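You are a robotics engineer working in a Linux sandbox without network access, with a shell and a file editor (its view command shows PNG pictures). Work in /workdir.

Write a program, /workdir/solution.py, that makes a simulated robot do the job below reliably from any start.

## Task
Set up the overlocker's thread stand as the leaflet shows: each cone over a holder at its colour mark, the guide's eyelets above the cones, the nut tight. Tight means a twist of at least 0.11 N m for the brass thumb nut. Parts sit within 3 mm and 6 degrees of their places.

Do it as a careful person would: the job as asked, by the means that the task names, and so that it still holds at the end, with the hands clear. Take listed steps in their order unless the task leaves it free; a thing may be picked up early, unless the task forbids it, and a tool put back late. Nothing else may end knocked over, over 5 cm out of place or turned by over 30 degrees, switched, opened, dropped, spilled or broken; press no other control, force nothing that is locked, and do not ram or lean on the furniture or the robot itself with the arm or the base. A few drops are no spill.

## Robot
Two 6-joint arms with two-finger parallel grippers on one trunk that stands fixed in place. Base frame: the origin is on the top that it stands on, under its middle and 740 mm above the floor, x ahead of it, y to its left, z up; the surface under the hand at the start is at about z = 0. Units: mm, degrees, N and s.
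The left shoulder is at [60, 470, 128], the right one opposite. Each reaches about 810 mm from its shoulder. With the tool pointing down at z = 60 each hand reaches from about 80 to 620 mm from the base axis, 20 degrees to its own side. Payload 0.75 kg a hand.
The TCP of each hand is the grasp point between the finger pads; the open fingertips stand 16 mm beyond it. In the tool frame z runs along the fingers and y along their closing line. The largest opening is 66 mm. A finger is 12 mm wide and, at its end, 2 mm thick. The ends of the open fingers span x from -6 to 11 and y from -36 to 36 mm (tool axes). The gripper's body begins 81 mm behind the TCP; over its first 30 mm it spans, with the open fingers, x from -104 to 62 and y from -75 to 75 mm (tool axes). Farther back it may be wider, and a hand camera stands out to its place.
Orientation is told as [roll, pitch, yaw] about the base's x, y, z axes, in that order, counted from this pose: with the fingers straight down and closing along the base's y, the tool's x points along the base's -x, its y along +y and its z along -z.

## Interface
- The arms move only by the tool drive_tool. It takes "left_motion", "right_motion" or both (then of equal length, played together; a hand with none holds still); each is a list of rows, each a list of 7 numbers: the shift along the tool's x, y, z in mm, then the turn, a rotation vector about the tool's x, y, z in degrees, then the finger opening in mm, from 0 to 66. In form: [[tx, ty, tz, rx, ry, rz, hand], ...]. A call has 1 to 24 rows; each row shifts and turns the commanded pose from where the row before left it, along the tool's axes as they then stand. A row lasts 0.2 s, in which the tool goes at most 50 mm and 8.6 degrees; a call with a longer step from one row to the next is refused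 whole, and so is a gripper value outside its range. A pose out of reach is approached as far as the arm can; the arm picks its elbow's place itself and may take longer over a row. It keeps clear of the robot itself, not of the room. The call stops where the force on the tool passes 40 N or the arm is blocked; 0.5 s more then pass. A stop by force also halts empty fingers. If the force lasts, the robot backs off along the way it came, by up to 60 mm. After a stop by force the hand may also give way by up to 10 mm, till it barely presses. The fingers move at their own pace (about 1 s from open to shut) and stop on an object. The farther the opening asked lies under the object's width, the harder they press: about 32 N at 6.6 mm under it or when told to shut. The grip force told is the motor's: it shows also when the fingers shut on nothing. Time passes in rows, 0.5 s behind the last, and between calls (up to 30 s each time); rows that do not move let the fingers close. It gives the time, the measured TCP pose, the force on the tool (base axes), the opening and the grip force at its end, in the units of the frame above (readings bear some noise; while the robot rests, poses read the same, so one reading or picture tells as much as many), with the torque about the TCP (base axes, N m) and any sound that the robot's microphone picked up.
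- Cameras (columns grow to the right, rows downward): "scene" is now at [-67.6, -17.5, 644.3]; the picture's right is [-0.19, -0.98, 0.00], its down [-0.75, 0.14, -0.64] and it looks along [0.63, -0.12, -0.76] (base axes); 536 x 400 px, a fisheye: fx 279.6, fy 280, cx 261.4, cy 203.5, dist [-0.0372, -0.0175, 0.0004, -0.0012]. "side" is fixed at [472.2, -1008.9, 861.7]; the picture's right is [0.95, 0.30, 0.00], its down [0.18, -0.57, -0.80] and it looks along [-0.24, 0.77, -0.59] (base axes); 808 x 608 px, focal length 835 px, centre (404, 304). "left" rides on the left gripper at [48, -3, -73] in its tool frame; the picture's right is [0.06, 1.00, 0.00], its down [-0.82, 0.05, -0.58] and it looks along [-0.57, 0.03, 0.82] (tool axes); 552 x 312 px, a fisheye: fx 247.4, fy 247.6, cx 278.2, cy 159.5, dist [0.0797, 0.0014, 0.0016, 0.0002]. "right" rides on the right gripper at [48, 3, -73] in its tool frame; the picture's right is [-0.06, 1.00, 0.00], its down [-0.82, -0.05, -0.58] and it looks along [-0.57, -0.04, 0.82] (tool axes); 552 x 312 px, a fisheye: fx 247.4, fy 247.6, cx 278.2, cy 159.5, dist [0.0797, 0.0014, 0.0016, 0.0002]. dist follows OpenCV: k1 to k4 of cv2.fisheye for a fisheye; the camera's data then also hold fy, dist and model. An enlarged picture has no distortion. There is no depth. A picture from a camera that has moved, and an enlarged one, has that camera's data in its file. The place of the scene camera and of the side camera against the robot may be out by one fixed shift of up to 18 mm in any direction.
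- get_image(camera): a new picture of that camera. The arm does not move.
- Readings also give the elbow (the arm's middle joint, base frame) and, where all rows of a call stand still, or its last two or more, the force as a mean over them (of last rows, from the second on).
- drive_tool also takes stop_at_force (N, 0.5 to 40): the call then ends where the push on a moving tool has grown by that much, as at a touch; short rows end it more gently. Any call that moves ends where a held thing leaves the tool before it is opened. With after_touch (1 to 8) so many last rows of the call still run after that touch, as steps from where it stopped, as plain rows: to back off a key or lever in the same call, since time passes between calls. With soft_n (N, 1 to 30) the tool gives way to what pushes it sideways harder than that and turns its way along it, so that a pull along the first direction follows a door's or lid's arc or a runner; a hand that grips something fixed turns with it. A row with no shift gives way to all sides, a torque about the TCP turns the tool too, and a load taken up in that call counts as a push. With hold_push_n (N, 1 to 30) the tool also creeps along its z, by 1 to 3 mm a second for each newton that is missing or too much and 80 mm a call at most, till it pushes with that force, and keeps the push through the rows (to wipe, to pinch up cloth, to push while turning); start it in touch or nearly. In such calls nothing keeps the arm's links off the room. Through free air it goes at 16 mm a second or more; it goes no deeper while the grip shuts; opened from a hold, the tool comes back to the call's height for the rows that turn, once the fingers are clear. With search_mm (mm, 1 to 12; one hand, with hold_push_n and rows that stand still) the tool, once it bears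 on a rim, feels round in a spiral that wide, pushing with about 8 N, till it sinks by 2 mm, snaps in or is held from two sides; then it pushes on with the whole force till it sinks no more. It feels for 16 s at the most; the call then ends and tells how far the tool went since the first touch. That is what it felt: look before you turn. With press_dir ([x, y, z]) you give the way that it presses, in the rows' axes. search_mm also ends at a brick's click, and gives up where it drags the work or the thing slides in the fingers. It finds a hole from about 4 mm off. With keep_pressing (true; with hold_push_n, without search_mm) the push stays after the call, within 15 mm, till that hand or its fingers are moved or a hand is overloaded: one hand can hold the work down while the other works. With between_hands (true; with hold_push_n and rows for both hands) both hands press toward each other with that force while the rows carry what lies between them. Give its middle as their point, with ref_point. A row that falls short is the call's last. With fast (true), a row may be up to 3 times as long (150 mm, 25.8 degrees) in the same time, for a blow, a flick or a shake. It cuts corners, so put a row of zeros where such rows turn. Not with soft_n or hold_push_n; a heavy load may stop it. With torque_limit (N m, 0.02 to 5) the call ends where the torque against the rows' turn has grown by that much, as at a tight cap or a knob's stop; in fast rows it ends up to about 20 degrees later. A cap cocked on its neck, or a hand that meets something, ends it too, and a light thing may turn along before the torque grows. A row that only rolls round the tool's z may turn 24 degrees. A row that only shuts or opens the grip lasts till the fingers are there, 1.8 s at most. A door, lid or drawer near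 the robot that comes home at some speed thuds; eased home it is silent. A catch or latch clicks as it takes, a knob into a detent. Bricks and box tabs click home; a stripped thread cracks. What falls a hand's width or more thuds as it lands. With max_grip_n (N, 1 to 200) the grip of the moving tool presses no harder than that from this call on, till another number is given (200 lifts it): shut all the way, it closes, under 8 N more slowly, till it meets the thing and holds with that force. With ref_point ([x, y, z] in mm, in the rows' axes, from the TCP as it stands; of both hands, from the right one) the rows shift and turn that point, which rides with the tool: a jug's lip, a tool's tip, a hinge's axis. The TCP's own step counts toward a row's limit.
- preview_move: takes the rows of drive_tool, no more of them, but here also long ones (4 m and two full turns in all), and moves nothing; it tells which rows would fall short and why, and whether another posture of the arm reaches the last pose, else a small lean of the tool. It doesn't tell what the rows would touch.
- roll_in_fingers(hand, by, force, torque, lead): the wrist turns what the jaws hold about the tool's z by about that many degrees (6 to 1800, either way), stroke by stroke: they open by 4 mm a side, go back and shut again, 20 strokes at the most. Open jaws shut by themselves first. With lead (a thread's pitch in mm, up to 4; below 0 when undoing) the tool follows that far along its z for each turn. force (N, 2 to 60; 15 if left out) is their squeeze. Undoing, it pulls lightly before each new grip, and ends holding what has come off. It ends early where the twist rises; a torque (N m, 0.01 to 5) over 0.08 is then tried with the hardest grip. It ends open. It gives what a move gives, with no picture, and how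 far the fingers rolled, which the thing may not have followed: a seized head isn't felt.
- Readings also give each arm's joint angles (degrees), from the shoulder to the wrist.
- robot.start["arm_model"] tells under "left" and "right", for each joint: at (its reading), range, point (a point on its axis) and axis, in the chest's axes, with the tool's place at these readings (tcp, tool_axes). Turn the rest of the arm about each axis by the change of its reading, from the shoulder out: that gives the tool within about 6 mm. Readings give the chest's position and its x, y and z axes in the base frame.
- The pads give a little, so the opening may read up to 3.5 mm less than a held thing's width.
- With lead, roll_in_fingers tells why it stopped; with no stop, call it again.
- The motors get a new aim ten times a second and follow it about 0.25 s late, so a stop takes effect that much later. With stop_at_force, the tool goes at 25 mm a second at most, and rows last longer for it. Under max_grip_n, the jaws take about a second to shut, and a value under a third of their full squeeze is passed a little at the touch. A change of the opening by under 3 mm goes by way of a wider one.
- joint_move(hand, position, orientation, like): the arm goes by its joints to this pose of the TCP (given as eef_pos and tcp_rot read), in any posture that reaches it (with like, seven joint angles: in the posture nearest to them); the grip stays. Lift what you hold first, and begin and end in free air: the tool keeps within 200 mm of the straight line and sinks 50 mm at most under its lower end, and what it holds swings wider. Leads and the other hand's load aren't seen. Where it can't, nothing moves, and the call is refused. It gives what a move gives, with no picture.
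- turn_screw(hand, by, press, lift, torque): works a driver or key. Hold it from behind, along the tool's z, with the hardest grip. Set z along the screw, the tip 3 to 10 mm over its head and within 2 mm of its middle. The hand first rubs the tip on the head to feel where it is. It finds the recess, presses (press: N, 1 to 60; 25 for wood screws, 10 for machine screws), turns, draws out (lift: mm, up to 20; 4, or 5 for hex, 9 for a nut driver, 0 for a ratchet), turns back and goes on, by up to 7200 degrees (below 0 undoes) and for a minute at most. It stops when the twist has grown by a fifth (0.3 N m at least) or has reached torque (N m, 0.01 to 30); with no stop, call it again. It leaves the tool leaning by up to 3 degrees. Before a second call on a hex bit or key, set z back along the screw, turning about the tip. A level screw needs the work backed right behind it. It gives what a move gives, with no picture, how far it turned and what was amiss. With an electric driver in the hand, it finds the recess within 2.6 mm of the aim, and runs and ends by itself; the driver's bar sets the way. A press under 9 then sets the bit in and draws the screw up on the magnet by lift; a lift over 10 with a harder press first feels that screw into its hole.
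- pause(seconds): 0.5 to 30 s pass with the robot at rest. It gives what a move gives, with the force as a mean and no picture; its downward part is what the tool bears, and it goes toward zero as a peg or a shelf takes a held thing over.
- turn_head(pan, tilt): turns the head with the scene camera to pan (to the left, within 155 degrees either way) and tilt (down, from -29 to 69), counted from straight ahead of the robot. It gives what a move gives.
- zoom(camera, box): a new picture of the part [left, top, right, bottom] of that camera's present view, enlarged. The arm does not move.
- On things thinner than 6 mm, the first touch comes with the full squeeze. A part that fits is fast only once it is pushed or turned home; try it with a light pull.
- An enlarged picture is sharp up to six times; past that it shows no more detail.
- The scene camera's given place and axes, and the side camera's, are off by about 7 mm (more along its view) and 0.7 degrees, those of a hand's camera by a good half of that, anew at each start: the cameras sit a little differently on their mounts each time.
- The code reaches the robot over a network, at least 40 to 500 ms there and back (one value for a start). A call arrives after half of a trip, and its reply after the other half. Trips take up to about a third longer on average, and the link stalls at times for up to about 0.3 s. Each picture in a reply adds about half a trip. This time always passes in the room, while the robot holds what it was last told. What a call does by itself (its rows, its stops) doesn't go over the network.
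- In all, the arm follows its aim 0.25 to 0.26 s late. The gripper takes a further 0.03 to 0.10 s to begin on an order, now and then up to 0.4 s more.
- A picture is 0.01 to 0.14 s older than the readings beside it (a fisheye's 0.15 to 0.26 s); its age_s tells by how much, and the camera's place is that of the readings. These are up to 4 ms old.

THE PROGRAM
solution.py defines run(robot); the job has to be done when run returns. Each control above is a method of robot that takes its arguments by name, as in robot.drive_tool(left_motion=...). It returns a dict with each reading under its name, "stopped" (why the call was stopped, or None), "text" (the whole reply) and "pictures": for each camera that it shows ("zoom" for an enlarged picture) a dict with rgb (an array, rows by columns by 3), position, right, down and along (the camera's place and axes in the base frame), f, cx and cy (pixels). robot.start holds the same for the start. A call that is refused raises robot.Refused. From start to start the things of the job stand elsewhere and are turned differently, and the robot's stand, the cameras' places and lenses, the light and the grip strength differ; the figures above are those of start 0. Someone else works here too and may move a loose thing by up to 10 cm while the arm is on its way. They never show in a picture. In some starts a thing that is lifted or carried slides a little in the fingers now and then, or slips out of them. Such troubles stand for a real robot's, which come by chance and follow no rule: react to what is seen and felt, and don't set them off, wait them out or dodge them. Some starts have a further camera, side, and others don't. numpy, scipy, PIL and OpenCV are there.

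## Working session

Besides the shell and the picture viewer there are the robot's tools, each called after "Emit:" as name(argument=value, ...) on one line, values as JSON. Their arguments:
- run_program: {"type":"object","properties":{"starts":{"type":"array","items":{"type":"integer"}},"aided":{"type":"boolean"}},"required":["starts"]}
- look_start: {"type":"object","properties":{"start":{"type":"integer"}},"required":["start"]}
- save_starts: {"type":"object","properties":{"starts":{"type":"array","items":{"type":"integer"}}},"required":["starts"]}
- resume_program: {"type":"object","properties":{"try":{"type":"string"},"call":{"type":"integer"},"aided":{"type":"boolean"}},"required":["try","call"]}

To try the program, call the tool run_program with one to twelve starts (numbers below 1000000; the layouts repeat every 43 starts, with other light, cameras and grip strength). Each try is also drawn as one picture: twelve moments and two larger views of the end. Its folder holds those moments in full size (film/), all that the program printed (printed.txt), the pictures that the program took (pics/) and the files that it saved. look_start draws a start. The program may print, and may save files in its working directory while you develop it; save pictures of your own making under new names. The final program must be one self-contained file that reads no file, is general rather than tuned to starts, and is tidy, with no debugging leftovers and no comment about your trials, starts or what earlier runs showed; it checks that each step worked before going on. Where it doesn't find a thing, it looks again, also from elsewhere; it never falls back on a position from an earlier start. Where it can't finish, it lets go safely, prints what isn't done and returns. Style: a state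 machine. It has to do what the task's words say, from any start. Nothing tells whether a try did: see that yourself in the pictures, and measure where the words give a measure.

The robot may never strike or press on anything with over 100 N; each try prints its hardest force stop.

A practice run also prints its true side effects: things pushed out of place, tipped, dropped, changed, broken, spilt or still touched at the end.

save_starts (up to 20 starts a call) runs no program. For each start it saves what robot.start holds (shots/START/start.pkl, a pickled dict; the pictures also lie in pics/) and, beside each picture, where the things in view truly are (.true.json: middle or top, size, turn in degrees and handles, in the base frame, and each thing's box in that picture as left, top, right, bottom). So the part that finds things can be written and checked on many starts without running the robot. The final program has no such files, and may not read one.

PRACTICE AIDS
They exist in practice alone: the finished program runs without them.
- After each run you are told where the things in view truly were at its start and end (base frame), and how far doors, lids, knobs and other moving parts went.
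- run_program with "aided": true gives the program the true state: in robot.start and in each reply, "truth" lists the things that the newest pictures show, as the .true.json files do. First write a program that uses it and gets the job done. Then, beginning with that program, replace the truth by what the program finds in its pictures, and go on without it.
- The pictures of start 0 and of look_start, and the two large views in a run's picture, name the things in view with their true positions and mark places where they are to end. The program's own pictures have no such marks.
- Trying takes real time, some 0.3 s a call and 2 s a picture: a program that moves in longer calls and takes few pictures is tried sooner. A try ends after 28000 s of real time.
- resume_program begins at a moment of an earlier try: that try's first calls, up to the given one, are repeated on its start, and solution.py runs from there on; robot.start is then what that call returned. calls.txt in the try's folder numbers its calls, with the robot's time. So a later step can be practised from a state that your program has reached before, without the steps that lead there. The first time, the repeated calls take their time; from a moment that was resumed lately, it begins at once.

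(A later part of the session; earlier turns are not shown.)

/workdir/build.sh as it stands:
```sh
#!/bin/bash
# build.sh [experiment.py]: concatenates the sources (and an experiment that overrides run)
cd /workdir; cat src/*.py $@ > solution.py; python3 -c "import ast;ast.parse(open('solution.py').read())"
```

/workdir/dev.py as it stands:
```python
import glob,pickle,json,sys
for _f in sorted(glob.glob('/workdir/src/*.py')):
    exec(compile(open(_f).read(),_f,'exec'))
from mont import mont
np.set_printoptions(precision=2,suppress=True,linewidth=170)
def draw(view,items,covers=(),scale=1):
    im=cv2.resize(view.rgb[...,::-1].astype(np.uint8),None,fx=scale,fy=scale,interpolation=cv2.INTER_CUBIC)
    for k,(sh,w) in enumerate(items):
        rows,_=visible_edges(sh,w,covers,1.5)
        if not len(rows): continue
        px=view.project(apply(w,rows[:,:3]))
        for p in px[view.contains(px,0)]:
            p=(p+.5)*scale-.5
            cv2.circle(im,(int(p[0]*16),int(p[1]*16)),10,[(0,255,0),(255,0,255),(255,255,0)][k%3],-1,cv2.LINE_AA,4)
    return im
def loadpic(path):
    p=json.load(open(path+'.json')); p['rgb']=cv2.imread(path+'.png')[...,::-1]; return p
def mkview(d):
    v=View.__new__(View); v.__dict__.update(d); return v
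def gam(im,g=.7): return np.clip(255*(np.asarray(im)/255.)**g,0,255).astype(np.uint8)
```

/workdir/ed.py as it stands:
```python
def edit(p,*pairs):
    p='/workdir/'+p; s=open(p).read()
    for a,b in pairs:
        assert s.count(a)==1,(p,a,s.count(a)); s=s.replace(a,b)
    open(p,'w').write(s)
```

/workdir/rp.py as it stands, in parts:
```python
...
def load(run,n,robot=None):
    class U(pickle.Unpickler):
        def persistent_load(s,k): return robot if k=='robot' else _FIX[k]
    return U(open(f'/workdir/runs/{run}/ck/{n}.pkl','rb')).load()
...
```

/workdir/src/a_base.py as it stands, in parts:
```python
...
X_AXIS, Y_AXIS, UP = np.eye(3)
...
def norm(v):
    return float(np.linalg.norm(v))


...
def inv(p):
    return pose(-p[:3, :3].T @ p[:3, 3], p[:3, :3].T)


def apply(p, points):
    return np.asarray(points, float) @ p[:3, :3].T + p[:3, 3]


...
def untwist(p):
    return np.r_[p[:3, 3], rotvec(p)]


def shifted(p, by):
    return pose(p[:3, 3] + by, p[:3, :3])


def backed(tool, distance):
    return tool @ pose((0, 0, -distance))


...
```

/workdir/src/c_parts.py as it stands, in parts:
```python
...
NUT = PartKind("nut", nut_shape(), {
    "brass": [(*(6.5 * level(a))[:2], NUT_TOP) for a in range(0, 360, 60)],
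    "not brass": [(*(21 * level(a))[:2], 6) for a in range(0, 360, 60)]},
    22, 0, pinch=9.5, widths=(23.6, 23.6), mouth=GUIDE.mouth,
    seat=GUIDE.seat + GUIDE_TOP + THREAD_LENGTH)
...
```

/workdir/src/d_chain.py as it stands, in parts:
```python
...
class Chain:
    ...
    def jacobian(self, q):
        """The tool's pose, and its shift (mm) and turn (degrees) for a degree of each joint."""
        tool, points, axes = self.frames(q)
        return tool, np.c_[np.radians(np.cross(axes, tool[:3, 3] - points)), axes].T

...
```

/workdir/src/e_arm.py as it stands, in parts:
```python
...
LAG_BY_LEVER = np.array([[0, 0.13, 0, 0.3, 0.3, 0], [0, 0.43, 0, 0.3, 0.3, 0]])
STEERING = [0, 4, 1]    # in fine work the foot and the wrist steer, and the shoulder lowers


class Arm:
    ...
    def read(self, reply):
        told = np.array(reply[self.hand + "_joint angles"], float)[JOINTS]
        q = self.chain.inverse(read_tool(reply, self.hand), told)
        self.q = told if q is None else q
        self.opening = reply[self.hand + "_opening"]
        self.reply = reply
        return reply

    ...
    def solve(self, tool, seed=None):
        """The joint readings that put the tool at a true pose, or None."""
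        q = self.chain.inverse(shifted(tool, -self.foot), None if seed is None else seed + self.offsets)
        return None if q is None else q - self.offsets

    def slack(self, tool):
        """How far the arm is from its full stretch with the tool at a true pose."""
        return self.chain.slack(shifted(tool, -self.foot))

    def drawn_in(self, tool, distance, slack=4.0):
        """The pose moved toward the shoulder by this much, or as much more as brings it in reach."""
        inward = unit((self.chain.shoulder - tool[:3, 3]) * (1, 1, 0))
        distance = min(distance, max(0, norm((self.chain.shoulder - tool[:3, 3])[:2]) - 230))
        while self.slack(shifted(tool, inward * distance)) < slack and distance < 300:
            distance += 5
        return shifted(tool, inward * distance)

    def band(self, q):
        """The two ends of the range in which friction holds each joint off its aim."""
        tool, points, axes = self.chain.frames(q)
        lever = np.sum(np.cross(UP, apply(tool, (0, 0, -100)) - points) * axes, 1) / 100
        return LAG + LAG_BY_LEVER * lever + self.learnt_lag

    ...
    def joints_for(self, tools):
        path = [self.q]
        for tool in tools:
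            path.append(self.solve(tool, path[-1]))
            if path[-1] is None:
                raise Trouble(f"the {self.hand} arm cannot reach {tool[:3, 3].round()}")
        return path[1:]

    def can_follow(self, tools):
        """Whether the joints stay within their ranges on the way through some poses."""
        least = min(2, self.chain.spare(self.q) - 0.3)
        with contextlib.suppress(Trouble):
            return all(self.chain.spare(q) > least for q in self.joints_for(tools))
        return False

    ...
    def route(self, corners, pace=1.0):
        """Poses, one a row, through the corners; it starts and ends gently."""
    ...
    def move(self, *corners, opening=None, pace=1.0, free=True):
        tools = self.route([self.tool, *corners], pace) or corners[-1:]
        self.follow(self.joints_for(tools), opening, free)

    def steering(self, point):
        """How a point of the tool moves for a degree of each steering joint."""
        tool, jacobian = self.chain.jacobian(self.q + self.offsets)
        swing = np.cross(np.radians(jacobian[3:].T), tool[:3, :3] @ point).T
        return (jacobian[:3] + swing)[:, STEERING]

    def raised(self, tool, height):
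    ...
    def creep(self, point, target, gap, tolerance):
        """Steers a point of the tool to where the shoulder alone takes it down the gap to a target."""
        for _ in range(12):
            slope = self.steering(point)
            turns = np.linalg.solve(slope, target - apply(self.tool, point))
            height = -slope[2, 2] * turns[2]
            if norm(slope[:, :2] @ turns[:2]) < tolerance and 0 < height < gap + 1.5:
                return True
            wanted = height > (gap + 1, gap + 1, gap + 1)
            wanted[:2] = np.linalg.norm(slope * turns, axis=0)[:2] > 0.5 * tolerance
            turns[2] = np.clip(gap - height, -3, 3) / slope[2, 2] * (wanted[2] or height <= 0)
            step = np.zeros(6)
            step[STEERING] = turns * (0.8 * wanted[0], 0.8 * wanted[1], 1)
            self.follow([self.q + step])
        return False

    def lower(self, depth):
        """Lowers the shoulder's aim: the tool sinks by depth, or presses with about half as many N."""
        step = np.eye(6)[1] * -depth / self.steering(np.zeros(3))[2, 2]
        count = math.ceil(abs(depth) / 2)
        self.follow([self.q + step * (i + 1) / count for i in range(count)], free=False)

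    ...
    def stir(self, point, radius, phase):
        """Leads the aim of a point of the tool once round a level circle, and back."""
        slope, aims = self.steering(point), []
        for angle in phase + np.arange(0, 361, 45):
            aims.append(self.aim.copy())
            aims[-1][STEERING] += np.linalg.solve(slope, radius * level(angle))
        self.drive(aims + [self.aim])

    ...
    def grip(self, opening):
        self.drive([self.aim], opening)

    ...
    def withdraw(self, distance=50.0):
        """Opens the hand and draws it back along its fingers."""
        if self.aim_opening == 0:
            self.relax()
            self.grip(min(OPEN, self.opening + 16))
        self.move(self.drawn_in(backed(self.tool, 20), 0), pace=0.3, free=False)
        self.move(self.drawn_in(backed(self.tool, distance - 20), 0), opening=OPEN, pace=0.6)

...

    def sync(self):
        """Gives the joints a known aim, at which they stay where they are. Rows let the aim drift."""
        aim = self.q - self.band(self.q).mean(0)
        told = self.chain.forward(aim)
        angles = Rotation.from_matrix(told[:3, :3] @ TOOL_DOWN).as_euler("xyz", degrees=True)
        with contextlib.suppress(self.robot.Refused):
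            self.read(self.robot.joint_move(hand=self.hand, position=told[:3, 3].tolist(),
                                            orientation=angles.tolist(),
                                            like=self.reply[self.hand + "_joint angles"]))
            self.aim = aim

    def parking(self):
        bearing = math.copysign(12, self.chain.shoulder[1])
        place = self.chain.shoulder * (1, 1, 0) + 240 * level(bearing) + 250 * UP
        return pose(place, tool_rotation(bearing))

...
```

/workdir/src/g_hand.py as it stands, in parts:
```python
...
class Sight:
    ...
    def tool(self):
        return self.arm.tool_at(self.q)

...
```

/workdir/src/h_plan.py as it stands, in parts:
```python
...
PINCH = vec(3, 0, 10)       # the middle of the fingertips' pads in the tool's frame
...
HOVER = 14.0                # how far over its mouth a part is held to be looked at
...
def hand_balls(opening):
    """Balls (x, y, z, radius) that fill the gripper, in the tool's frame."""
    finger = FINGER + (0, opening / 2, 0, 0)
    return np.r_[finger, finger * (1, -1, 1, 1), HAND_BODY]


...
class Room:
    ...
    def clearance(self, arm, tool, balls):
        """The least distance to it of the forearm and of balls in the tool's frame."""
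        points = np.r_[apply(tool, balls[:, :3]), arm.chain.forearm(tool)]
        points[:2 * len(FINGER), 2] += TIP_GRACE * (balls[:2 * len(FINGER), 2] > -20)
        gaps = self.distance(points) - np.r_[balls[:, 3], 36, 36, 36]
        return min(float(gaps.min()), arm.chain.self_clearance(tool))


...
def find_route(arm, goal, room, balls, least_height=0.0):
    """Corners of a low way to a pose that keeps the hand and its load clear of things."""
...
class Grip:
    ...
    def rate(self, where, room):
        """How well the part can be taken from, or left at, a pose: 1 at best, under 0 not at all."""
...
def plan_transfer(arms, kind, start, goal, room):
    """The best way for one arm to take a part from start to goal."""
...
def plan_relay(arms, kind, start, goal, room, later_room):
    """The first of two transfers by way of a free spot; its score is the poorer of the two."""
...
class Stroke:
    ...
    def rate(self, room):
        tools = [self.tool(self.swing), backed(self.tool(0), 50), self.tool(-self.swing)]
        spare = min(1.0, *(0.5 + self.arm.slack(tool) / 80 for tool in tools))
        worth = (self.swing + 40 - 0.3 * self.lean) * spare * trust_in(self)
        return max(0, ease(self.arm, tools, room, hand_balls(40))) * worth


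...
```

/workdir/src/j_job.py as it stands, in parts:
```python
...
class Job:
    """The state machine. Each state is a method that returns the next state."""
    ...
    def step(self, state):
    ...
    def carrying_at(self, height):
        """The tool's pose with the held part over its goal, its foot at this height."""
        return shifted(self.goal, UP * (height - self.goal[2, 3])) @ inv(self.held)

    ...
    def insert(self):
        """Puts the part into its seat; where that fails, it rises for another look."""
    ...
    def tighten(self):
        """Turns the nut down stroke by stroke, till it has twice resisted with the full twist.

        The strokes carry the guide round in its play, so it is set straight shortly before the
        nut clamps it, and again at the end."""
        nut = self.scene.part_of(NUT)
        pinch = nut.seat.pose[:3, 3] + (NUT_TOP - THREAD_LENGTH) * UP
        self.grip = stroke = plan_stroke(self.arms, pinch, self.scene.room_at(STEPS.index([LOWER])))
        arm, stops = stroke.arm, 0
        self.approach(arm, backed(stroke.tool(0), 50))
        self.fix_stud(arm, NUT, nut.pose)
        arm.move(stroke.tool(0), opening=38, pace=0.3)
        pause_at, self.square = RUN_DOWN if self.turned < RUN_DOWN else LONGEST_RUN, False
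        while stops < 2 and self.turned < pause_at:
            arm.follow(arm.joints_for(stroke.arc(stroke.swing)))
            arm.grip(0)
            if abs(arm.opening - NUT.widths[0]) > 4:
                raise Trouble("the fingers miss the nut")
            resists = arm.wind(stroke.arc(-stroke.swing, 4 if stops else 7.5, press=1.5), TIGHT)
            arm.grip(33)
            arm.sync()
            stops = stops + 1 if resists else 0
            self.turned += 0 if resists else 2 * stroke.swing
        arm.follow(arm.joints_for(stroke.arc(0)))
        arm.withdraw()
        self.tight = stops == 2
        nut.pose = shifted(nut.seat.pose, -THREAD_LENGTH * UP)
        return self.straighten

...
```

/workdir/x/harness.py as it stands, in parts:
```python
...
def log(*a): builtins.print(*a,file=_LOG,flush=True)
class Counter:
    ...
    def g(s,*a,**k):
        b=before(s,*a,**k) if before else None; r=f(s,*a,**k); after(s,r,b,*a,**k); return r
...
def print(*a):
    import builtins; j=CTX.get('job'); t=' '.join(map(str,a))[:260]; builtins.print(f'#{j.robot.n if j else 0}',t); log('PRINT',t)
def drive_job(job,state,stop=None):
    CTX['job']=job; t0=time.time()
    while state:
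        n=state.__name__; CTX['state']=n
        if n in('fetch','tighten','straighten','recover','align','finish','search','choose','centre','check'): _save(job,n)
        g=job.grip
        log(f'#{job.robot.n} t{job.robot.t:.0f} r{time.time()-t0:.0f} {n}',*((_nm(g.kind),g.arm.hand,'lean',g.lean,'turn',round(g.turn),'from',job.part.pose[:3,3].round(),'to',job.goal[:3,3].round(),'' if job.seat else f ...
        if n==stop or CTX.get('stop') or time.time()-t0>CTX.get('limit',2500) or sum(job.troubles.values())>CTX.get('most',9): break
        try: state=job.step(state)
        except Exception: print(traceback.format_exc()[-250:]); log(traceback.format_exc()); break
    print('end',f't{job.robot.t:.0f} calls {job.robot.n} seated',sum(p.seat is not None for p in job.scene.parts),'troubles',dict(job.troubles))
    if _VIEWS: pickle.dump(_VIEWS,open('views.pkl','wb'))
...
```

View /workdir/v/lv.png

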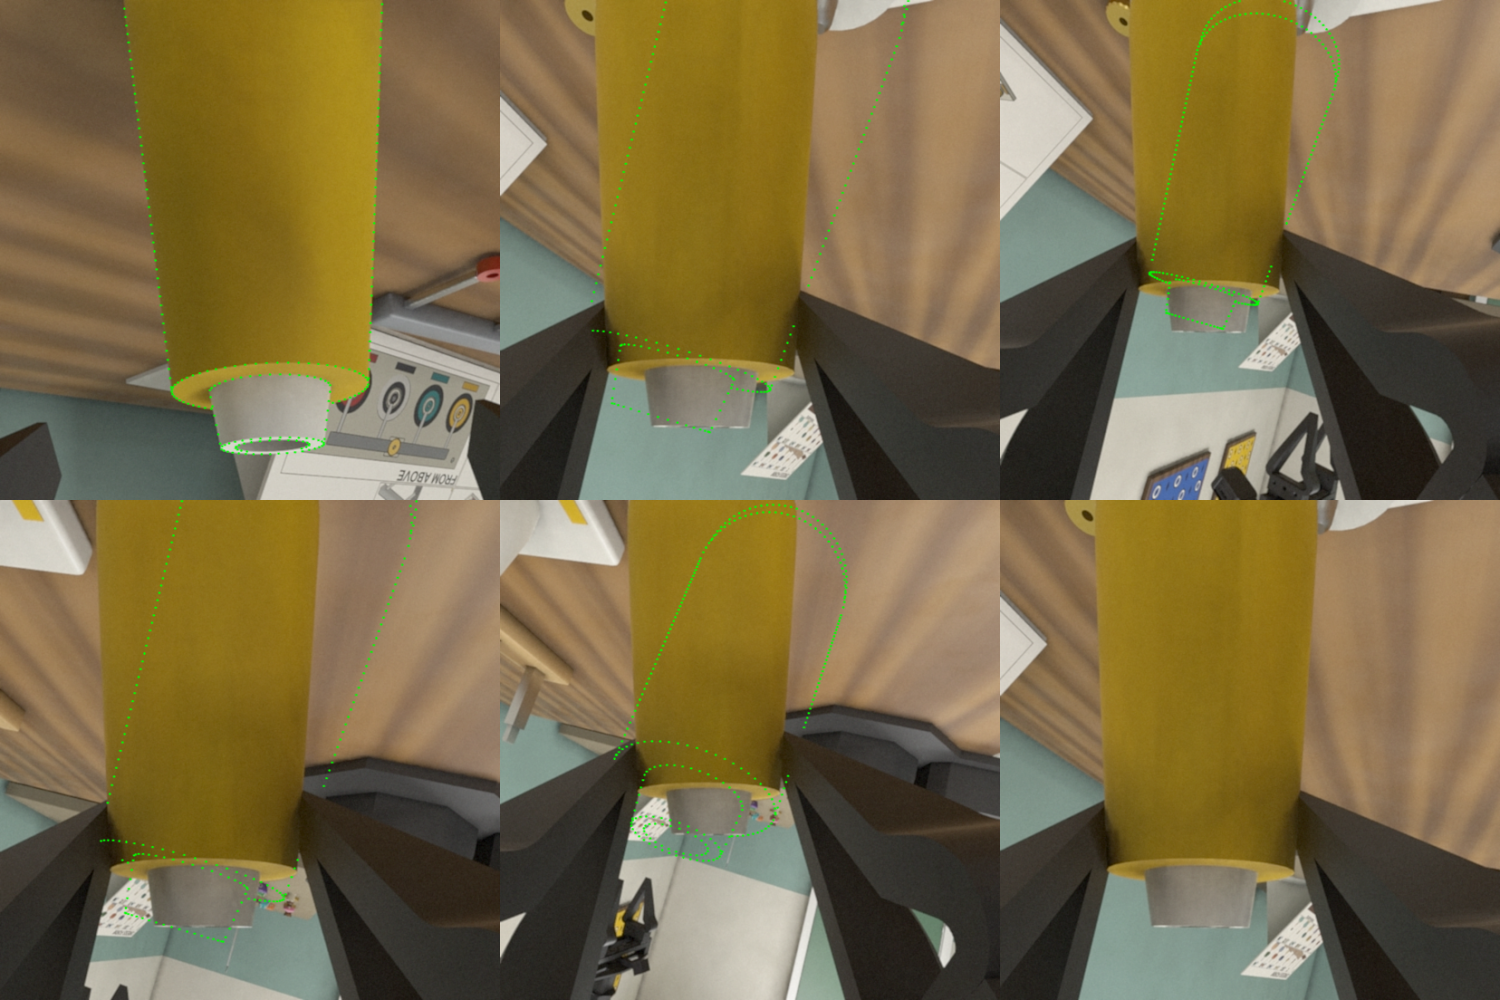

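```bash
cd /workdir && cat > t82.py <<'E'
from rp import *
job,st=load('050_start177',220); g=job.grip; arm=g.arm
for nm,t in (('stand-off',backed(g.tool(job.part.pose),g.standoff)),('grip',g.tool(job.part.pose)),('goal',g.tool(job.goal))):
    q=arm.solve(t); arm.q=q; print(nm,q,'slack',arm.slack(t),'sv',np.linalg.svd(arm.steering(PINCH))[1]); 
print(arm.steering(PINCH))
arm.q=arm.solve(g.tool(job.part.pose)); print(arm.steering(PINCH))
room=job.scene.room(job.part)
print(g.rate(job.part.pose,room),g.rate(job.goal,room), 'planned held',untwist(g.held))
for n in (241,245,250,265):
    j,st=load('050_start177',n); print(n,st,j.arms[1].q,None if j.held is None else untwist(inv(g.held)@j.held))
r=plan_relay(job.arms,job.part.kind,job.part.pose,job.seat.pose,room,room); print('relay',r.score,r.grip.lean,r.grip.arm.hand,r.goal[:3,3])
r=plan_transfer(job.arms,job.part.kind,job.part.pose,job.seat.pose,room); print('direct',r.score,r.grip.lean)
E
python3 t82.py; grep -h "^#.* fetch" runs/0{40,47,50}_*/log.txt | awk '{print $5,$8}' | sed 's/^c[a-z]* /cone /' | sort | uniq -c | sort -k2,2 -k3n | awk '{printf "%s:%s×%s  ",$2,$3,$1}'; echo; grep -c "creep False" runs/0{40,47,50}_*/log.txt | grep -v ":0"
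```

```text
stand-off [ 12.72 -21.45 146.83  68.13  25.38 -90.01] slack 376.4509961357046 sv [6.86 5.71 0.95]
grip [  18.11   -8.1   143.45   95.34   19.97 -115.46] slack 360.03220310651795 sv [7.5  6.57 0.05]
goal [69.8  39.23 67.67  0.32 24.17 -3.68] slack 71.78880710283624 sv [12.26 11.9   2.21]
[[-11.13  -0.94  -0.18]
 [  4.19  -2.2   -0.47]
 [  0.    -2.77 -11.9 ]]
[[-3.07 -1.55 -0.74]
 [ 5.83  3.12 -0.23]
 [ 0.    1.12 -6.48]]
0.7317159015308287 0.75 planned held [  67.35    0.     63.99   83.32 -106.97  -38.85]
241 align [  75.42   40.23   51.89  151.94  -46.34 -170.16] [-23.95  12.67   5.71   9.55  16.24   4.74]
245 recover [  75.45   40.31   51.74  151.89  -46.38 -170.19] [-23.95  12.67   5.71   9.55  16.24   4.74]
250 align [  87.25   30.42   77.22  146.16  -29.81 -163.14] [-23.95  12.67   5.71   9.55  16.24   4.74]
265 recover [  89.32   22.56   89.88  137.79  -25.87 -152.38] None
relay 0.8999999999999999 20 right [145. 100.   0.]
direct 0.7317159015308287 50
GUIDE:0×17  GUIDE:10×6  GUIDE:20×12  GUIDE:30×3  HOLDER:-40×1  HOLDER:-30×1  HOLDER:-20×3  HOLDER:-10×6  HOLDER:0×64  HOLDER:10×36  HOLDER:20×16  HOLDER:30×23  HOLDER:40×2  LOWER:0×29  LOWER:10×12  LOWER:20×7  NUT:0×19  NUT:4×5  NUT:8×9  NUT:12×3  NUT:16×15  NUT:21×2  UPPER:0×2  UPPER:10×6  UPPER:20×14  UPPER:30×6  UPPER:40×5  UPPER:50×2  cone:-63×1  cone:-20×1  cone:-10×4  cone:0×94  cone:10×22  cone:20×15  cone:30×13  cone:40×2  cone:50×2  cone:54×1  cone:63×2  
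runs/040_start101/log.txt:2
runs/040_start102/log.txt:2
runs/040_start105/log.txt:1
runs/040_start106/log.txt:2
runs/040_start86/log.txt:2
runs/040_start87/log.txt:1
runs/040_start89/log.txt:1
runs/040_start90/log.txt:1
runs/040_start92/log.txt:2
runs/047_start136/log.txt:3
runs/047_start139/log.txt:1
runs/047_start140/log.txt:1
runs/047_start143/log.txt:2
runs/047_start146/log.txt:3
runs/047_start151/log.txt:1
runs/047_start153/log.txt:2
runs/050_start154/log.txt:1
runs/050_start155/log.txt:1
runs/050_start156/log.txt:3
runs/050_start157/log.txt:2
runs/050_start158/log.txt:4
runs/050_start175/log.txt:2
runs/050_start177/log.txt:2
runs/050_start178/log.txt:1
```

```bash
cd /workdir && cat > t83.py <<'E'
from rp import *
rows=[]
for d in sorted(glob.glob('/workdir/runs/047_*')+glob.glob('/workdir/runs/050_*')):
    run=os.path.basename(d)
    for n in [int(m) for m in re.findall(r'^#(\d+) \S+ \S+ fetch',open(d+'/log.txt').read(),re.M)]:
        job,st=load(run,n); g=job.grip
        if st!='fetch': continue
        for nm,w in (('from',job.part.pose),('to',job.goal)):
            arm=g.arm; q=arm.solve(g.tool(w)); arm.q=q; S=arm.steering(g.pad if nm=='from' else g.held[:3,3])
            gain=np.linalg.norm(np.linalg.inv(S)[1])   # wrist degrees per mm
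            rows.append((gain,run,n,g.kind.name,nm,g.lean,q.round(),round(arm.slack(g.tool(w)))))
rows.sort(key=lambda r:-r[0])
for r in rows[:22]: print(f'{r[0]:.2f}',*r[1:])
print(np.percentile([r[0] for r in rows],[10,50,75,90,97]),len(rows))
E
python3 t83.py; grep -h "creep False" runs/0{47,50}_*/log.txt | cut -c24-100 | paste - - 
```

```text
19.30 050_start177 220 yellow cone from 50 [  18.   -8.  143.   95.   20. -115.] 360
0.84 047_start146 62 holder to 40 [  38.    4.  136.   74.   27. -107.] 323
0.84 047_start146 78 holder to 40 [  38.    4.  136.   74.   27. -107.] 323
0.70 050_start158 381 teal cone to 63 [  49.   17.  127.   83.   60. -140.] 286
0.67 050_start176 102 holder from 30 [ 72. -21. 162. -46.  16.  71.] 450
0.61 047_start143 62 holder from 30 [ 31.  -7. 149. -51.  15.  74.] 387
0.60 050_start156 78 holder from 30 [  5.  -6. 149.  47.  16. -68.] 386
0.60 047_start140 62 holder from 30 [ 16.  -9. 151.  45.  14. -71.] 397
0.57 050_start178 62 holder from 30 [ 67.  -7. 148. -46.  15.  69.] 384
0.56 047_start152 325 yellow cone to 63 [   2.   25.  112.   82.   60. -125.] 217
0.55 050_start156 62 holder from 30 [ 38.  -4. 146. -48.  14.  65.] 375
0.52 050_start174 101 holder from 30 [ 48.  -1. 141. -41.  15.  62.] 351
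0.48 047_start153 95 holder from 30 [ 40.   3. 137.  36.  16. -59.] 326
0.47 047_start141 485 upper mast from 50 [  27.   26.  100.   67.   48. -109.] 178
0.45 047_start152 96 holder from 30 [ 54.   5. 132. -33.  15.  52.] 309
0.44 050_start173 62 holder from 30 [ 58. -11. 153.  10.  11. -13.] 407
0.44 047_start150 62 holder to 30 [ 61.  -6. 143.  35.  17. -55.] 356
0.42 050_start174 62 holder to 30 [ 53.  -3. 139. -35.  20.  54.] 339
0.41 047_start146 78 holder from 40 [74. 54. 52.  1. 33.  1.] 37
0.41 047_start136 203 yellow cone from 40 [ 43. -29. 154.   3.  15.  -4.] 412
0.40 047_start146 62 holder from 40 [ 70.  57.  46. -18.  39.  29.] 27
0.39 050_start157 62 holder from 30 [ 36.   5. 134.   2.  13.  -4.] 315
[0.21 0.28 0.3  0.32 0.41] 638
 [0.94 2.17 7.32] -> [ 0.66 -0.07  0.02]	 [ 0.92 -1.11  7.14] -> [ 0.22 -0.65  2.21]
 [0.3  0.49 6.97] -> [-0.75  0.67  2.03]	 [0.44 2.56 7.12] -> [-0.46 -0.84  2.18]
 [ 0.41  2.33 11.27] -> [-0.26  0.84  0.86]	 [ 0.1  -0.38  4.93] -> [-0.46 -0.98  1.25]
 [ 0.96 -0.09  6.87] -> [ 0.51 -0.39  3.67]	 [0.37 1.77 5.79] -> [0.45 0.27 3.4 ]
 [-1.11  0.94  6.13] -> [-0.22  0.39 -0.92]	 [-1.01 -0.57  7.29] -> [-0.22  0.29  5.18]
 [0.27 0.74 4.42] -> [ 0.79  1.29 -0.05]	 [-0.06  1.65  5.34] -> [-0.7  -0.78  0.29]
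 [-0.37 -0.24  5.97] -> [ 1.07 -0.53  1.38]	 [-0.01  0.7   5.25] -> [ 0.37 -0.77  5.27]
 [ 0.17 -0.27  4.92] -> [0.12 0.86 2.33]	 [0.86 1.49 6.87] -> [-0.97 -0.28 -0.19]
 [ 0.44 -0.83  7.11] -> [-1.49  0.77 -0.12]	 [-0.92 -1.73  4.91] -> [-1.37 -0.32  2.18]
 [-0.21 -0.96  5.55] -> [ 0.01 -0.6   1.75]	 [0.52 0.49 3.69] -> [-0.39 -1.16  0.51]
 [0.93 0.52 7.58] -> [ 0.94 -0.91  2.6 ]	 [0.38 2.57 7.6 ] -> [0.79 1.43 0.59]
 [-0.23 -0.36  6.81] -> [0.09 0.07 2.8 ]	 [ 0.48 -0.09  7.04] -> [-2.19 -1.69  1.69]
 [ 0.52 -0.14  5.68] -> [0.28 1.58 2.78]	 [-1.31 -0.8   6.24] -> [0.14 0.28 1.67]
 [1.78 0.14 2.3 ] -> [ 0.38 -0.93  3.37]	 [-0.05 -0.61  8.58] -> [ 0.99 -1.68  8.42]
 [-0.17  0.95  5.97] -> [-0.13 -0.01  0.68]	
```

```bash
cd /workdir && cat > t84.py <<'E'
from rp import *
job,st=load('050_start156',616); arm=job.grip.arm; arm.failures.clear()
balls=hand_balls(22); load_=apply(job.held,NUT.outline); balls=np.r_[balls,np.c_[load_,np.ones(len(load_))]]
room=job.scene.room(job.part); start=arm.tool; goal=job.carrying_at(NUT.mouth+HOVER)
print(arm.q,room.clearance(arm,start,balls),room.clearance(arm,goal,balls),arm.slack(start),arm.slack(goal),job.scene.stand[:3,3])
for height,pull in itertools.product((238,258,298,358),(0,50,110,180,400)):
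  for f,l in [(pull,0),(0,pull),(pull,pull)][:3 if pull else 1]:
    corners=[arm.drawn_in(shifted(end,UP*max(0,height-end[2,3])),inward) for end,inward in ((start,f),(goal,l))]+[goal]
    tools=arm.route([start]+corners,pace=.6)
    c=[room.clearance(arm,t,balls) for t in tools]; i=np.argmin(c)
    if l==0: print(height,f,l,len(tools),'minclear',round(c[i]),tools[i][:3,3].round(),'slack',round(min(arm.slack(t) for t in tools)),'follow',arm.can_follow(tools),corners[0][:3,3].round())
E
python3 t84.py; cat > t85.py <<'E'
from rp import *
rows=[]; ratios=[]
for d in sorted(glob.glob('/workdir/runs/047_*')+glob.glob('/workdir/runs/050_*')):
    run=os.path.basename(d)
    for n in [int(m) for m in re.findall(r'^#(\d+) \S+ \S+ fetch',open(d+'/log.txt').read(),re.M)]:
        job,st=load(run,n); g=job.grip
        if st!='fetch': continue
        arm=g.arm; room=job.scene.room(); qs=[arm.solve(g.tool(w)) for w in (job.part.pose,job.goal)]
        for q in qs:
            tool,J=arm.chain.jacobian(q); S=J[:3]+np.cross(np.radians(J[3:].T),tool[:3,:3]@g.pad).T
            ratios.append((abs(np.linalg.det(S[:,[0,4,1]])/np.linalg.det(S[:,[0,2,1]])),round(q[3]),round(q[4])))
        if min(q[4] for q in qs)>40: continue
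        for nm,a,b,h in (('in',arm.parking(),backed(g.tool(job.part.pose),g.standoff),155),('carry',shifted(g.tool(job.part.pose),32*UP),shifted(g.tool(job.goal),UP*((g.kind.mouth-g.kind.seat if job.seat else 0)+14)),0),('out',backed(g.tool(job.goal),g.standoff),arm.parking(),155)):
            arm.q=arm.solve(a)
            try: c=find_route(arm,b,room,hand_balls(66),h)
            except Trouble as t: print(run,n,nm,t); continue
            P=np.array(arm.joints_for(arm.route([arm.tool,*c])))
            rows.append((P[:,4].min(),np.abs(P[:,3]).max(),np.abs(np.diff(P[:,3])).max(),run,n,nm,g.kind.name,g.lean,P[-1].round()))
rows.sort(key=lambda r:r[0])
for r in rows[:14]: print(*[round(x) for x in r[:3]],*r[3:])
print(len(rows)); print([(round(r,2),a,b) for r,a,b in sorted(ratios)[:12]],np.percentile([r[0] for r in ratios],[10,50]))
E
timeout 560 python3 t85.py
```

```text
[ 39.45  35.42  73.87  12.19  63.28 -58.58] 27.480438232421875 15.13397216796875 88.45710376357806 22.051219116071138 [352.51 -19.71   0.  ]
238 0 0 26 minclear 6 [448.  82.  87.] slack 18 follow True [448.  82. 238.]
238 50 0 27 minclear -4 [438.  91. 101.] slack 22 follow True [413. 117. 238.]
238 110 0 29 minclear -4 [435.  95.  81.] slack 22 follow True [370. 159. 238.]
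238 180 0 34 minclear 3 [430. 100.  76.] slack 22 follow True [321. 209. 238.]
238 400 0 46 minclear 7 [392. 138.  96.] slack 22 follow True [223. 307. 238.]
258 0 0 28 minclear 6 [448.  82.  87.] slack 7 follow True [448.  82. 258.]
258 50 0 29 minclear -3 [439.  91. 101.] slack 11 follow True [413. 117. 258.]
258 110 0 31 minclear -4 [436.  94.  81.] slack 11 follow True [370. 159. 258.]
258 180 0 36 minclear 1 [431.  99.  77.] slack 11 follow True [321. 209. 258.]
258 400 0 47 minclear 9 [425. 104.  70.] slack 11 follow True [223. 307. 258.]
298 0 0 33 minclear 2 [444.  85. 103.] slack 5 follow True [430.  99. 298.]
298 50 0 33 minclear -1 [440.  89. 103.] slack 5 follow True [413. 117. 298.]
298 110 0 34 minclear -5 [432.  97.  99.] slack 5 follow True [370. 159. 298.]
298 180 0 39 minclear -1 [433.  97.  79.] slack 5 follow True [321. 209. 298.]
298 400 0 50 minclear 7 [427. 102.  72.] slack 5 follow True [223. 307. 298.]
358 0 0 40 minclear -2 [438.  92. 104.] slack 7 follow True [391. 138. 358.]
358 50 0 40 minclear -2 [438.  92. 104.] slack 7 follow True [391. 138. 358.]
358 110 0 41 minclear -6 [435.  95. 101.] slack 7 follow True [370. 159. 358.]
358 180 0 42 minclear -5 [435.  95.  82.] slack 7 follow True [321. 209. 358.]
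358 400 0 53 minclear 4 [429. 101.  75.] slack 7 follow True [223. 307. 358.]
18 69 6 050_start177 220 carry yellow cone 50 [70. 36. 59. -0. 36. -3.]
21 2 0 050_start154 200 carry yellow cone 40 [74. 39. 50. -1. 53. -4.]
22 2 0 050_start157 62 carry holder 30 [67. 39. 59.  1. 55. -3.]
23 30 3 050_start156 62 carry holder 30 [69. 39. 58. -3. 53.  4.]
23 25 3 047_start140 62 carry holder 30 [70. 39. 58. -4. 52. -2.]
23 2 0 050_start157 62 in holder 30 [ 36.  -7. 136.   2.  23.  -4.]
23 30 7 047_start152 96 carry holder 30 [ 58.  41.  53.  30.  70. -65.]
23 2 0 050_start154 200 in yellow cone 40 [ 28. -21. 139.  -2.  23.  -2.]
23 4 1 050_start173 62 carry holder 30 [67. 39. 57.  1. 56. -1.]
24 2 0 050_start177 220 out yellow cone 50 [ -9. -21. 107.  -1.  95.   0.]
24 24 4 050_start174 101 carry holder 30 [71. 45. 47. -8. 60. 23.]
24 50 9 047_start146 62 carry holder 40 [ 38.  -7. 130.  50.  35. -79.]
24 22 4 047_start153 95 carry holder 30 [ 73.  46.  45. -14.  60.  18.]
24 27 4 050_start178 62 carry holder 30 [ 81.  44.  48. -10.  59.  24.]
210
[(np.float64(0.02), 95, 20), (np.float64(0.21), 74, 27), (np.float64(0.21), 74, 27), (np.float64(0.31), 83, 60), (np.float64(0.32), -51, 15), (np.float64(0.33), -48, 14), (np.float64(0.35), -46, 15), (np.float64(0.35), 47, 16), (np.float64(0.35), 45, 14), (np.float64(0.36), -46, 16), (np.float64(0.38), -41, 15), (np.float64(0.4), 82, 60)] [0.61 0.76]
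```

```bash
cd /workdir && python3 - <<'E'
from ed import edit
edit('src/e_arm.py',
('''STEERING = [0, 4, 1]    # in fine work the foot and the wrist steer, and the shoulder lowers
''','''# In fine work the foot and the wrist steer, and the shoulder lowers. Where the forearm is rolled
# so that the wrist steers poorly, the elbow stands in for it.
STEERING = ([0, 4, 1], [0, 2, 1])
'''),
('''        """How a point of the tool moves for a degree of each steering joint."""
        tool, jacobian = self.chain.jacobian(self.q + self.offsets)
        swing = np.cross(np.radians(jacobian[3:].T), tool[:3, :3] @ point).T
        return (jacobian[:3] + swing)[:, STEERING]
''','''        """The steering joints, and how a point of the tool moves for a degree of each."""
        tool, jacobian = self.chain.jacobian(self.q + self.offsets)
        slope = jacobian[:3] + np.cross(np.radians(jacobian[3:].T), tool[:3, :3] @ point).T
        by_wrist, by_elbow = (abs(np.linalg.det(slope[:, joints])) for joints in STEERING)
        joints = STEERING[int(by_wrist < 0.2 * by_elbow)]
        return joints, slope[:, joints]
'''),
('''            slope = self.steering(point)
            turns =''','''            joints, slope = self.steering(point)
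            turns ='''),
('''            step[STEERING] = turns''','''            step[joints] = turns'''),
('''        step = np.eye(6)[1] * -depth / self.steering(np.zeros(3))[2, 2]
''','''        step = np.eye(6)[1] * -depth / self.chain.jacobian(self.q + self.offsets)[1][2, 1]
'''),
('''        slope, aims = self.steering(point), []
''','''        (joints, slope), aims = self.steering(point), []
'''),
('''aims[-1][STEERING] +=''','''aims[-1][joints] +='''),
('''    def sync(self):
        """Gives the joints a known aim, at which they stay where they are. Rows let the aim drift."""
        aim = self.q - self.band(self.q).mean(0)
''','''    def sync(self, q=None):
        """Gives the joints a known aim, for q or for where they stand. Rows let the aim drift."""
        q = self.q if q is None else q
        aim = q - self.band(q).mean(0)
'''),
('''like=self.reply[self.hand + "_joint angles"]))
            self.aim = aim
''','''like=np.insert(q, 2, 0).tolist()))
            self.aim = aim

    def unflip(self):
        """Takes a wrist that has flipped over back to its usual posture, high over the table."""
        if self.q[4] < 0 or abs(self.q[3]) > 135:
            self.move(self.drawn_in(shifted(self.tool, UP * (330 - self.tool[2, 3])), 0, slack=45))
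            self.sync(self.solve(self.tool))
'''))
edit('src/j_job.py',
('''                    arm.withdraw()
        return next_state''','''                    arm.withdraw()
                    arm.unflip()
        return next_state'''))
E
awk 'length>105' src/*.py; cat > x/short.py <<'E'

_begin=begin
def run(robot):
    CTX['views']=True
    job,state=_begin(robot); _chk=Job.check
    def check(s):
        r=_chk(s); CTX['stop']=True; return r
    check.__name__='check'; Job.check=check
    drive_job(job,state)
E
sed -i "s/CTX.get('limit',2500)/CTX.get('limit',6000)/" x/harness.py
echo /workdir/runs/050_start177/ck/220.pkl > resume.txt; ./build.sh x/harness.py x/short.py
```

```text
(no output)
```

Emit:
resume_program(try="050_start177", call=220)

```text
start 177: the program ran to its end; ended at 374 s after 51 calls; force stops 0; side effects: none; picture: runs/051_start177/film.png
truly, at the start (base frame, mm): white cone holder middle [113.0, 281.0, 20.0], turned 122.0 degrees; white cone holder middle [235.0, 441.0, 20.0], turned 15.0 degrees; white cone holder middle [240.0, 300.0, 20.0], turned -36.0 degrees; white cone holder middle [321.0, 328.0, 20.0], turned 135.0 degrees; yellow thread cone middle [390.0, -295.0, 55.0], turned -60.0 degrees; teal thread cone middle [166.0, -210.0, 55.0], turned -112.0 degrees; black thread cone middle [209.0, -383.0, 55.0], turned -53.0 degrees; red thread cone middle [272.0, -195.0, 55.0], turned 72.0 degrees; silver lower mast middle [440.0, 385.0, 59.0], turned -90.0 degrees; black upper mast middle [440.0, 315.0, 53.0], turned -90.0 degrees; grey thread guide middle [462.0, 9.0, 7.0], turned -86.0 degrees; brass thumb nut middle [431.0, 193.0, 6.0], turned -150.0 degrees; leaflet middle [638.0,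 68.0, 133.0], turned -94.0 degrees
truly, at the end (base frame, mm): white cone holder middle [296.0, 89.0, 36.0], turned 140.0 degrees; white cone holder middle [295.0, 167.0, 36.0], turned -29.0 degrees; white cone holder middle [295.0, -66.0, 36.0], turned -59.0 degrees; white cone holder middle [296.0, 11.0, 36.0], turned 67.0 degrees; yellow thread cone middle [296.0, 168.0, 71.0], turned -32.0 degrees; teal thread cone middle [166.0, -210.0, 55.0], turned -112.0 degrees; black thread cone middle [209.0, -383.0, 55.0], turned -53.0 degrees; red thread cone middle [272.0, -195.0, 55.0], turned 72.0 degrees; silver lower mast middle [440.0, 385.0, 59.0], turned -90.0 degrees; black upper mast middle [440.0, 315.0, 53.0], turned -90.0 degrees; grey thread guide middle [462.0, 9.0, 7.0], turned -86.0 degrees; brass thumb nut middle [431.0, 193.0, 6.0], turned -150.0 degrees
#271 end t374 calls 271 seated 5 troubles {}
```

```bash
cd /workdir && cut -c1-170 runs/051_start177/log.txt; echo /workdir/runs/050_start177/ck/265.pkl > resume.txt
```

```text
#220 t0 r0 fetch cyellow right lean 50 turn 76 from [ 383. -301.    0.] to [289. 161.  16.] 
   move#222 r 3 [ 348. -333.  128.] err [0.9 0.4 0.7] slack 376 g 66.0
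   find#224 scyellow 0.99 n217 [ 0.16  0.67  1.47  0.07 -0.05 -0.84]
   move#225 r 2 [ 380. -304.  102.] err [-1.6 -0.6 -0.1] slack 361 g 66.0
   creep True calls 4 [-0.77 -0.4   8.05] -> [ 0.13 -0.58  2.06]
   lower 2.1 [ 378.5 -304.6   93.9] F [-11.6  -5.5  -0.2] g 66.0
   move#232 r 1 [ 381. -304.  127.] err [-1.7  0.4 -1.5] slack 347 g 43.5
#232 t322 r18 carry
   move#234 r 3 [287. 157. 184.] err [ 0.3 -0.2 -5.4] slack 52 g 43.5
#234 t331 r31 align
   find#236 scyellow 0.92 n122 [ 0.82  1.12  0.87 -0.03 -0.48 -0.01]
   stand False [0. 0. 0. 0. 0. 0.]
#238 t333 r38 insert
   move#239 r 1 [287. 156. 183.] err [ 0.4  0.3 -4.9] slack 52 g 43.5
   move#240 r 1 [287. 155. 176.] err [ 0.8 -0.2 -1.1] slack 57 g 43.5
   creep False calls 12 [1.03 0.08 6.01] -> [ 0.8  -0.24 -3.59]
   lower 4.4 [-0.04 -0.87 65.43 -0.76  0.25  0.01] F [2.3 4.  5.9] g 43.5
   move#254 r 1 [287. 156. 115.] err [-0.4  0.1  1. ] slack 72 g 43.5
   creep True calls 5 [0.09 0.63 7.05] -> [ 0.17 -0.2   0.14]
   lower 1.1 [ 0.62  0.73 16.07  0.2  -0.07  0.3 ] F [-3.5 -8.3  2.3] g 43.2
#260 t359 r70 release
   move#263 r 1 [283. 141. 121.] err [-0.6  0.9  1.2] slack 85 g 59.3
   move#264 r 1 [273. 116. 145.] err [-0.2  2.   2.8] slack 105 g 66.0
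#264 t364 r75 check
   find#266 scyellow 1.00 n220 [ 1.67  1.72  0.02 -0.05 -0.08  2.89]
   move#268 r 3 [ 295. -520.  250.] err [1.1 1.3 0. ] slack 199 g 66.0
   HEAD#271 yellow cone 0.99 n293 [ 1.03  1.02 -0.05  0.06 -0.13 -5.58]
#271 t374 r86 take_stock
PRINT end t374 calls 271 seated 5 troubles {}
```

Emit:
resume_program(try="050_start177", call=265)

```text
start 177: the program ran to its end; ended at 457 s after 49 calls; force stops 0; side effects: none; picture: runs/052_start177/film.png
truly, at the start (base frame, mm): white cone holder middle [113.0, 281.0, 20.0], turned 122.0 degrees; white cone holder middle [235.0, 441.0, 20.0], turned 15.0 degrees; white cone holder middle [240.0, 300.0, 20.0], turned -36.0 degrees; white cone holder middle [321.0, 328.0, 20.0], turned 135.0 degrees; yellow thread cone middle [390.0, -295.0, 55.0], turned -60.0 degrees; teal thread cone middle [166.0, -210.0, 55.0], turned -112.0 degrees; black thread cone middle [209.0, -383.0, 55.0], turned -53.0 degrees; red thread cone middle [272.0, -195.0, 55.0], turned 72.0 degrees; silver lower mast middle [440.0, 385.0, 59.0], turned -90.0 degrees; black upper mast middle [440.0, 315.0, 53.0], turned -90.0 degrees; grey thread guide middle [462.0, 9.0, 7.0], turned -86.0 degrees; brass thumb nut middle [431.0, 193.0, 6.0], turned -150.0 degrees; leaflet middle [638.0, 68.0, 133.0], turned -94.0 degrees
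truly, at the end (base frame, mm): white cone holder middle [296.0, 89.0, 36.0], turned 140.0 degrees; white cone holder middle [295.0, 167.0, 36.0], turned -29.0 degrees; white cone holder middle [295.0, -66.0, 36.0], turned -59.0 degrees; white cone holder middle [296.0, 11.0, 36.0], turned 67.0 degrees; yellow thread cone middle [294.0, 168.0, 71.0], turned -9.0 degrees; teal thread cone middle [166.0, -210.0, 55.0], turned -112.0 degrees; black thread cone middle [209.0, -383.0, 55.0], turned -53.0 degrees; red thread cone middle [272.0, -195.0, 55.0], turned 72.0 degrees; silver lower mast middle [440.0, 385.0, 59.0], turned -90.0 degrees; black upper mast middle [440.0, 315.0, 53.0], turned -90.0 degrees; grey thread guide middle [462.0, 9.0, 7.0], turned -86.0 degrees; brass thumb nut middle [431.0, 193.0, 6.0], turned -150.0 degrees
#314 end t457 calls 314 seated 5 troubles {}
```

```bash
cd /workdir && cut -c1-170 runs/052_start177/log.txt | head -40
```

```text
#265 t0 r0 recover
   move#268 r 1 [116.  94. 152.] err [-1.4  0.2 -0.5] slack 145 g 66.0
   move#269 r 1 [105.  74. 171.] err [-0.6  0.8 -0.9] slack 157 g 66.0
   move#270 r 1 [105.  74. 330.] err [-3.1 -0.3 -0.7] slack 74 g 66.0
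#271 t397 r8 survey
   move#273 r 3 [ 295. -520.  250.] err [-0.   0.8  1.7] slack 198 g 66.0
#275 t405 r14 take_stock
#276 t405 r15 choose
#276 t405 r15 fetch cyellow left lean 0 turn -86 from [145. 150.   0.] to [289. 161.  16.] 
   move#278 l 3 [146. 147. 150.] err [-0.6  0.1  0.7] slack 208 g 65.8
   find#280 scyellow 0.10 n43 [ 7.84 -2.27  0.62  0.11  0.03 -0.01]
   find#282 scyellow 1.00 n317 [22.96 -0.93  0.28 -0.2  -0.08  1.  ]
#282 t414 r23 choose
#282 t414 r23 fetch cyellow left lean 0 turn -83 from [168. 153.   0.] to [289. 161.  16.] 
   move#284 l 3 [169. 150. 150.] err [-0.2  0.   0.6] slack 206 g 65.8
   find#286 scyellow 0.99 n314 [ 0.06 -0.26  0.15 -0.28 -0.01 -0.98]
   move#287 l 2 [169. 149. 102.] err [ 0.9  1.1 -0.1] slack 234 g 65.8
   creep True calls 2 [1.21 0.25 7.84] -> [-0.34 -0.3   1.87]
   lower 1.9 [168.6 149.7  94.9] F [0.9 0.2 5.1] g 65.8
   move#292 l 1 [169. 150. 126.] err [-0.6  1.1 -2.7] slack 222 g 43.7
#292 t426 r33 carry
   move#293 l 3 [291. 159. 183.] err [ 1.3  1.1 -1.1] slack 146 g 43.7
#293 t431 r39 align
   find#295 scyellow 0.99 n294 [-0.23 -0.04 -0.52 -0.36  0.14 -1.28]
   stand True [-0.03  0.12  0.04  0.   -0.02  0.02]
#297 t434 r45 insert
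   move#298 l 1 [291. 158. 184.] err [ 0.3 -0.2  0.6] slack 145 g 43.7
   move#299 l 1 [291. 159. 176.] err [-0.2  0.9 -2.9] slack 154 g 43.7
   creep True calls 1 [-0.53  0.89  4.02] -> [ 0.56 -0.5   2.7 ]
   lower 10.7 [-0.01  1.04 66.86  0.8   0.17 -0.03] F [0.2 0.9 4. ] g 43.7
   move#302 l 1 [291. 158. 115.] err [-0.8  0.4 -2.7] slack 183 g 43.7
   creep True calls 1 [-0.11 -0.61  3.28] -> [ 0.16 -0.64  1.77]
   lower 2.8 [-0.34  0.11 16.1  -0.4   0.03  0.01] F [-4.3  2.7  3.6] g 43.7
#304 t445 r55 release
   move#307 l 1 [290. 159. 130.] err [ 0.1 -0.1 -2.1] slack 176 g 59.8
   move#308 l 1 [290. 159. 164.] err [ 0.7 -0.6 -2.3] slack 158 g 65.8
#308 t450 r59 check
   find#310 scyellow 1.00 n285 [-0.48 -0.06  0.2  -0.18  0.11  4.67]
   move#311 l 3 [295. 520. 250.] err [ 0.4 -0.   0.6] slack 203 g 65.8
   HEAD#314 yellow cone 0.99 n297 [-0.29  0.58  0.    0.01 -0.08 30.55]
```

```bash
cd /workdir && rm -rf src_old7 && cp -r src src_old7 && ./build.sh x/harness.py && du -sh runs && df -h /workdir | tail -1
```

```text
19G	runs
/dev/vda        252G   20G   62G  25% /
```

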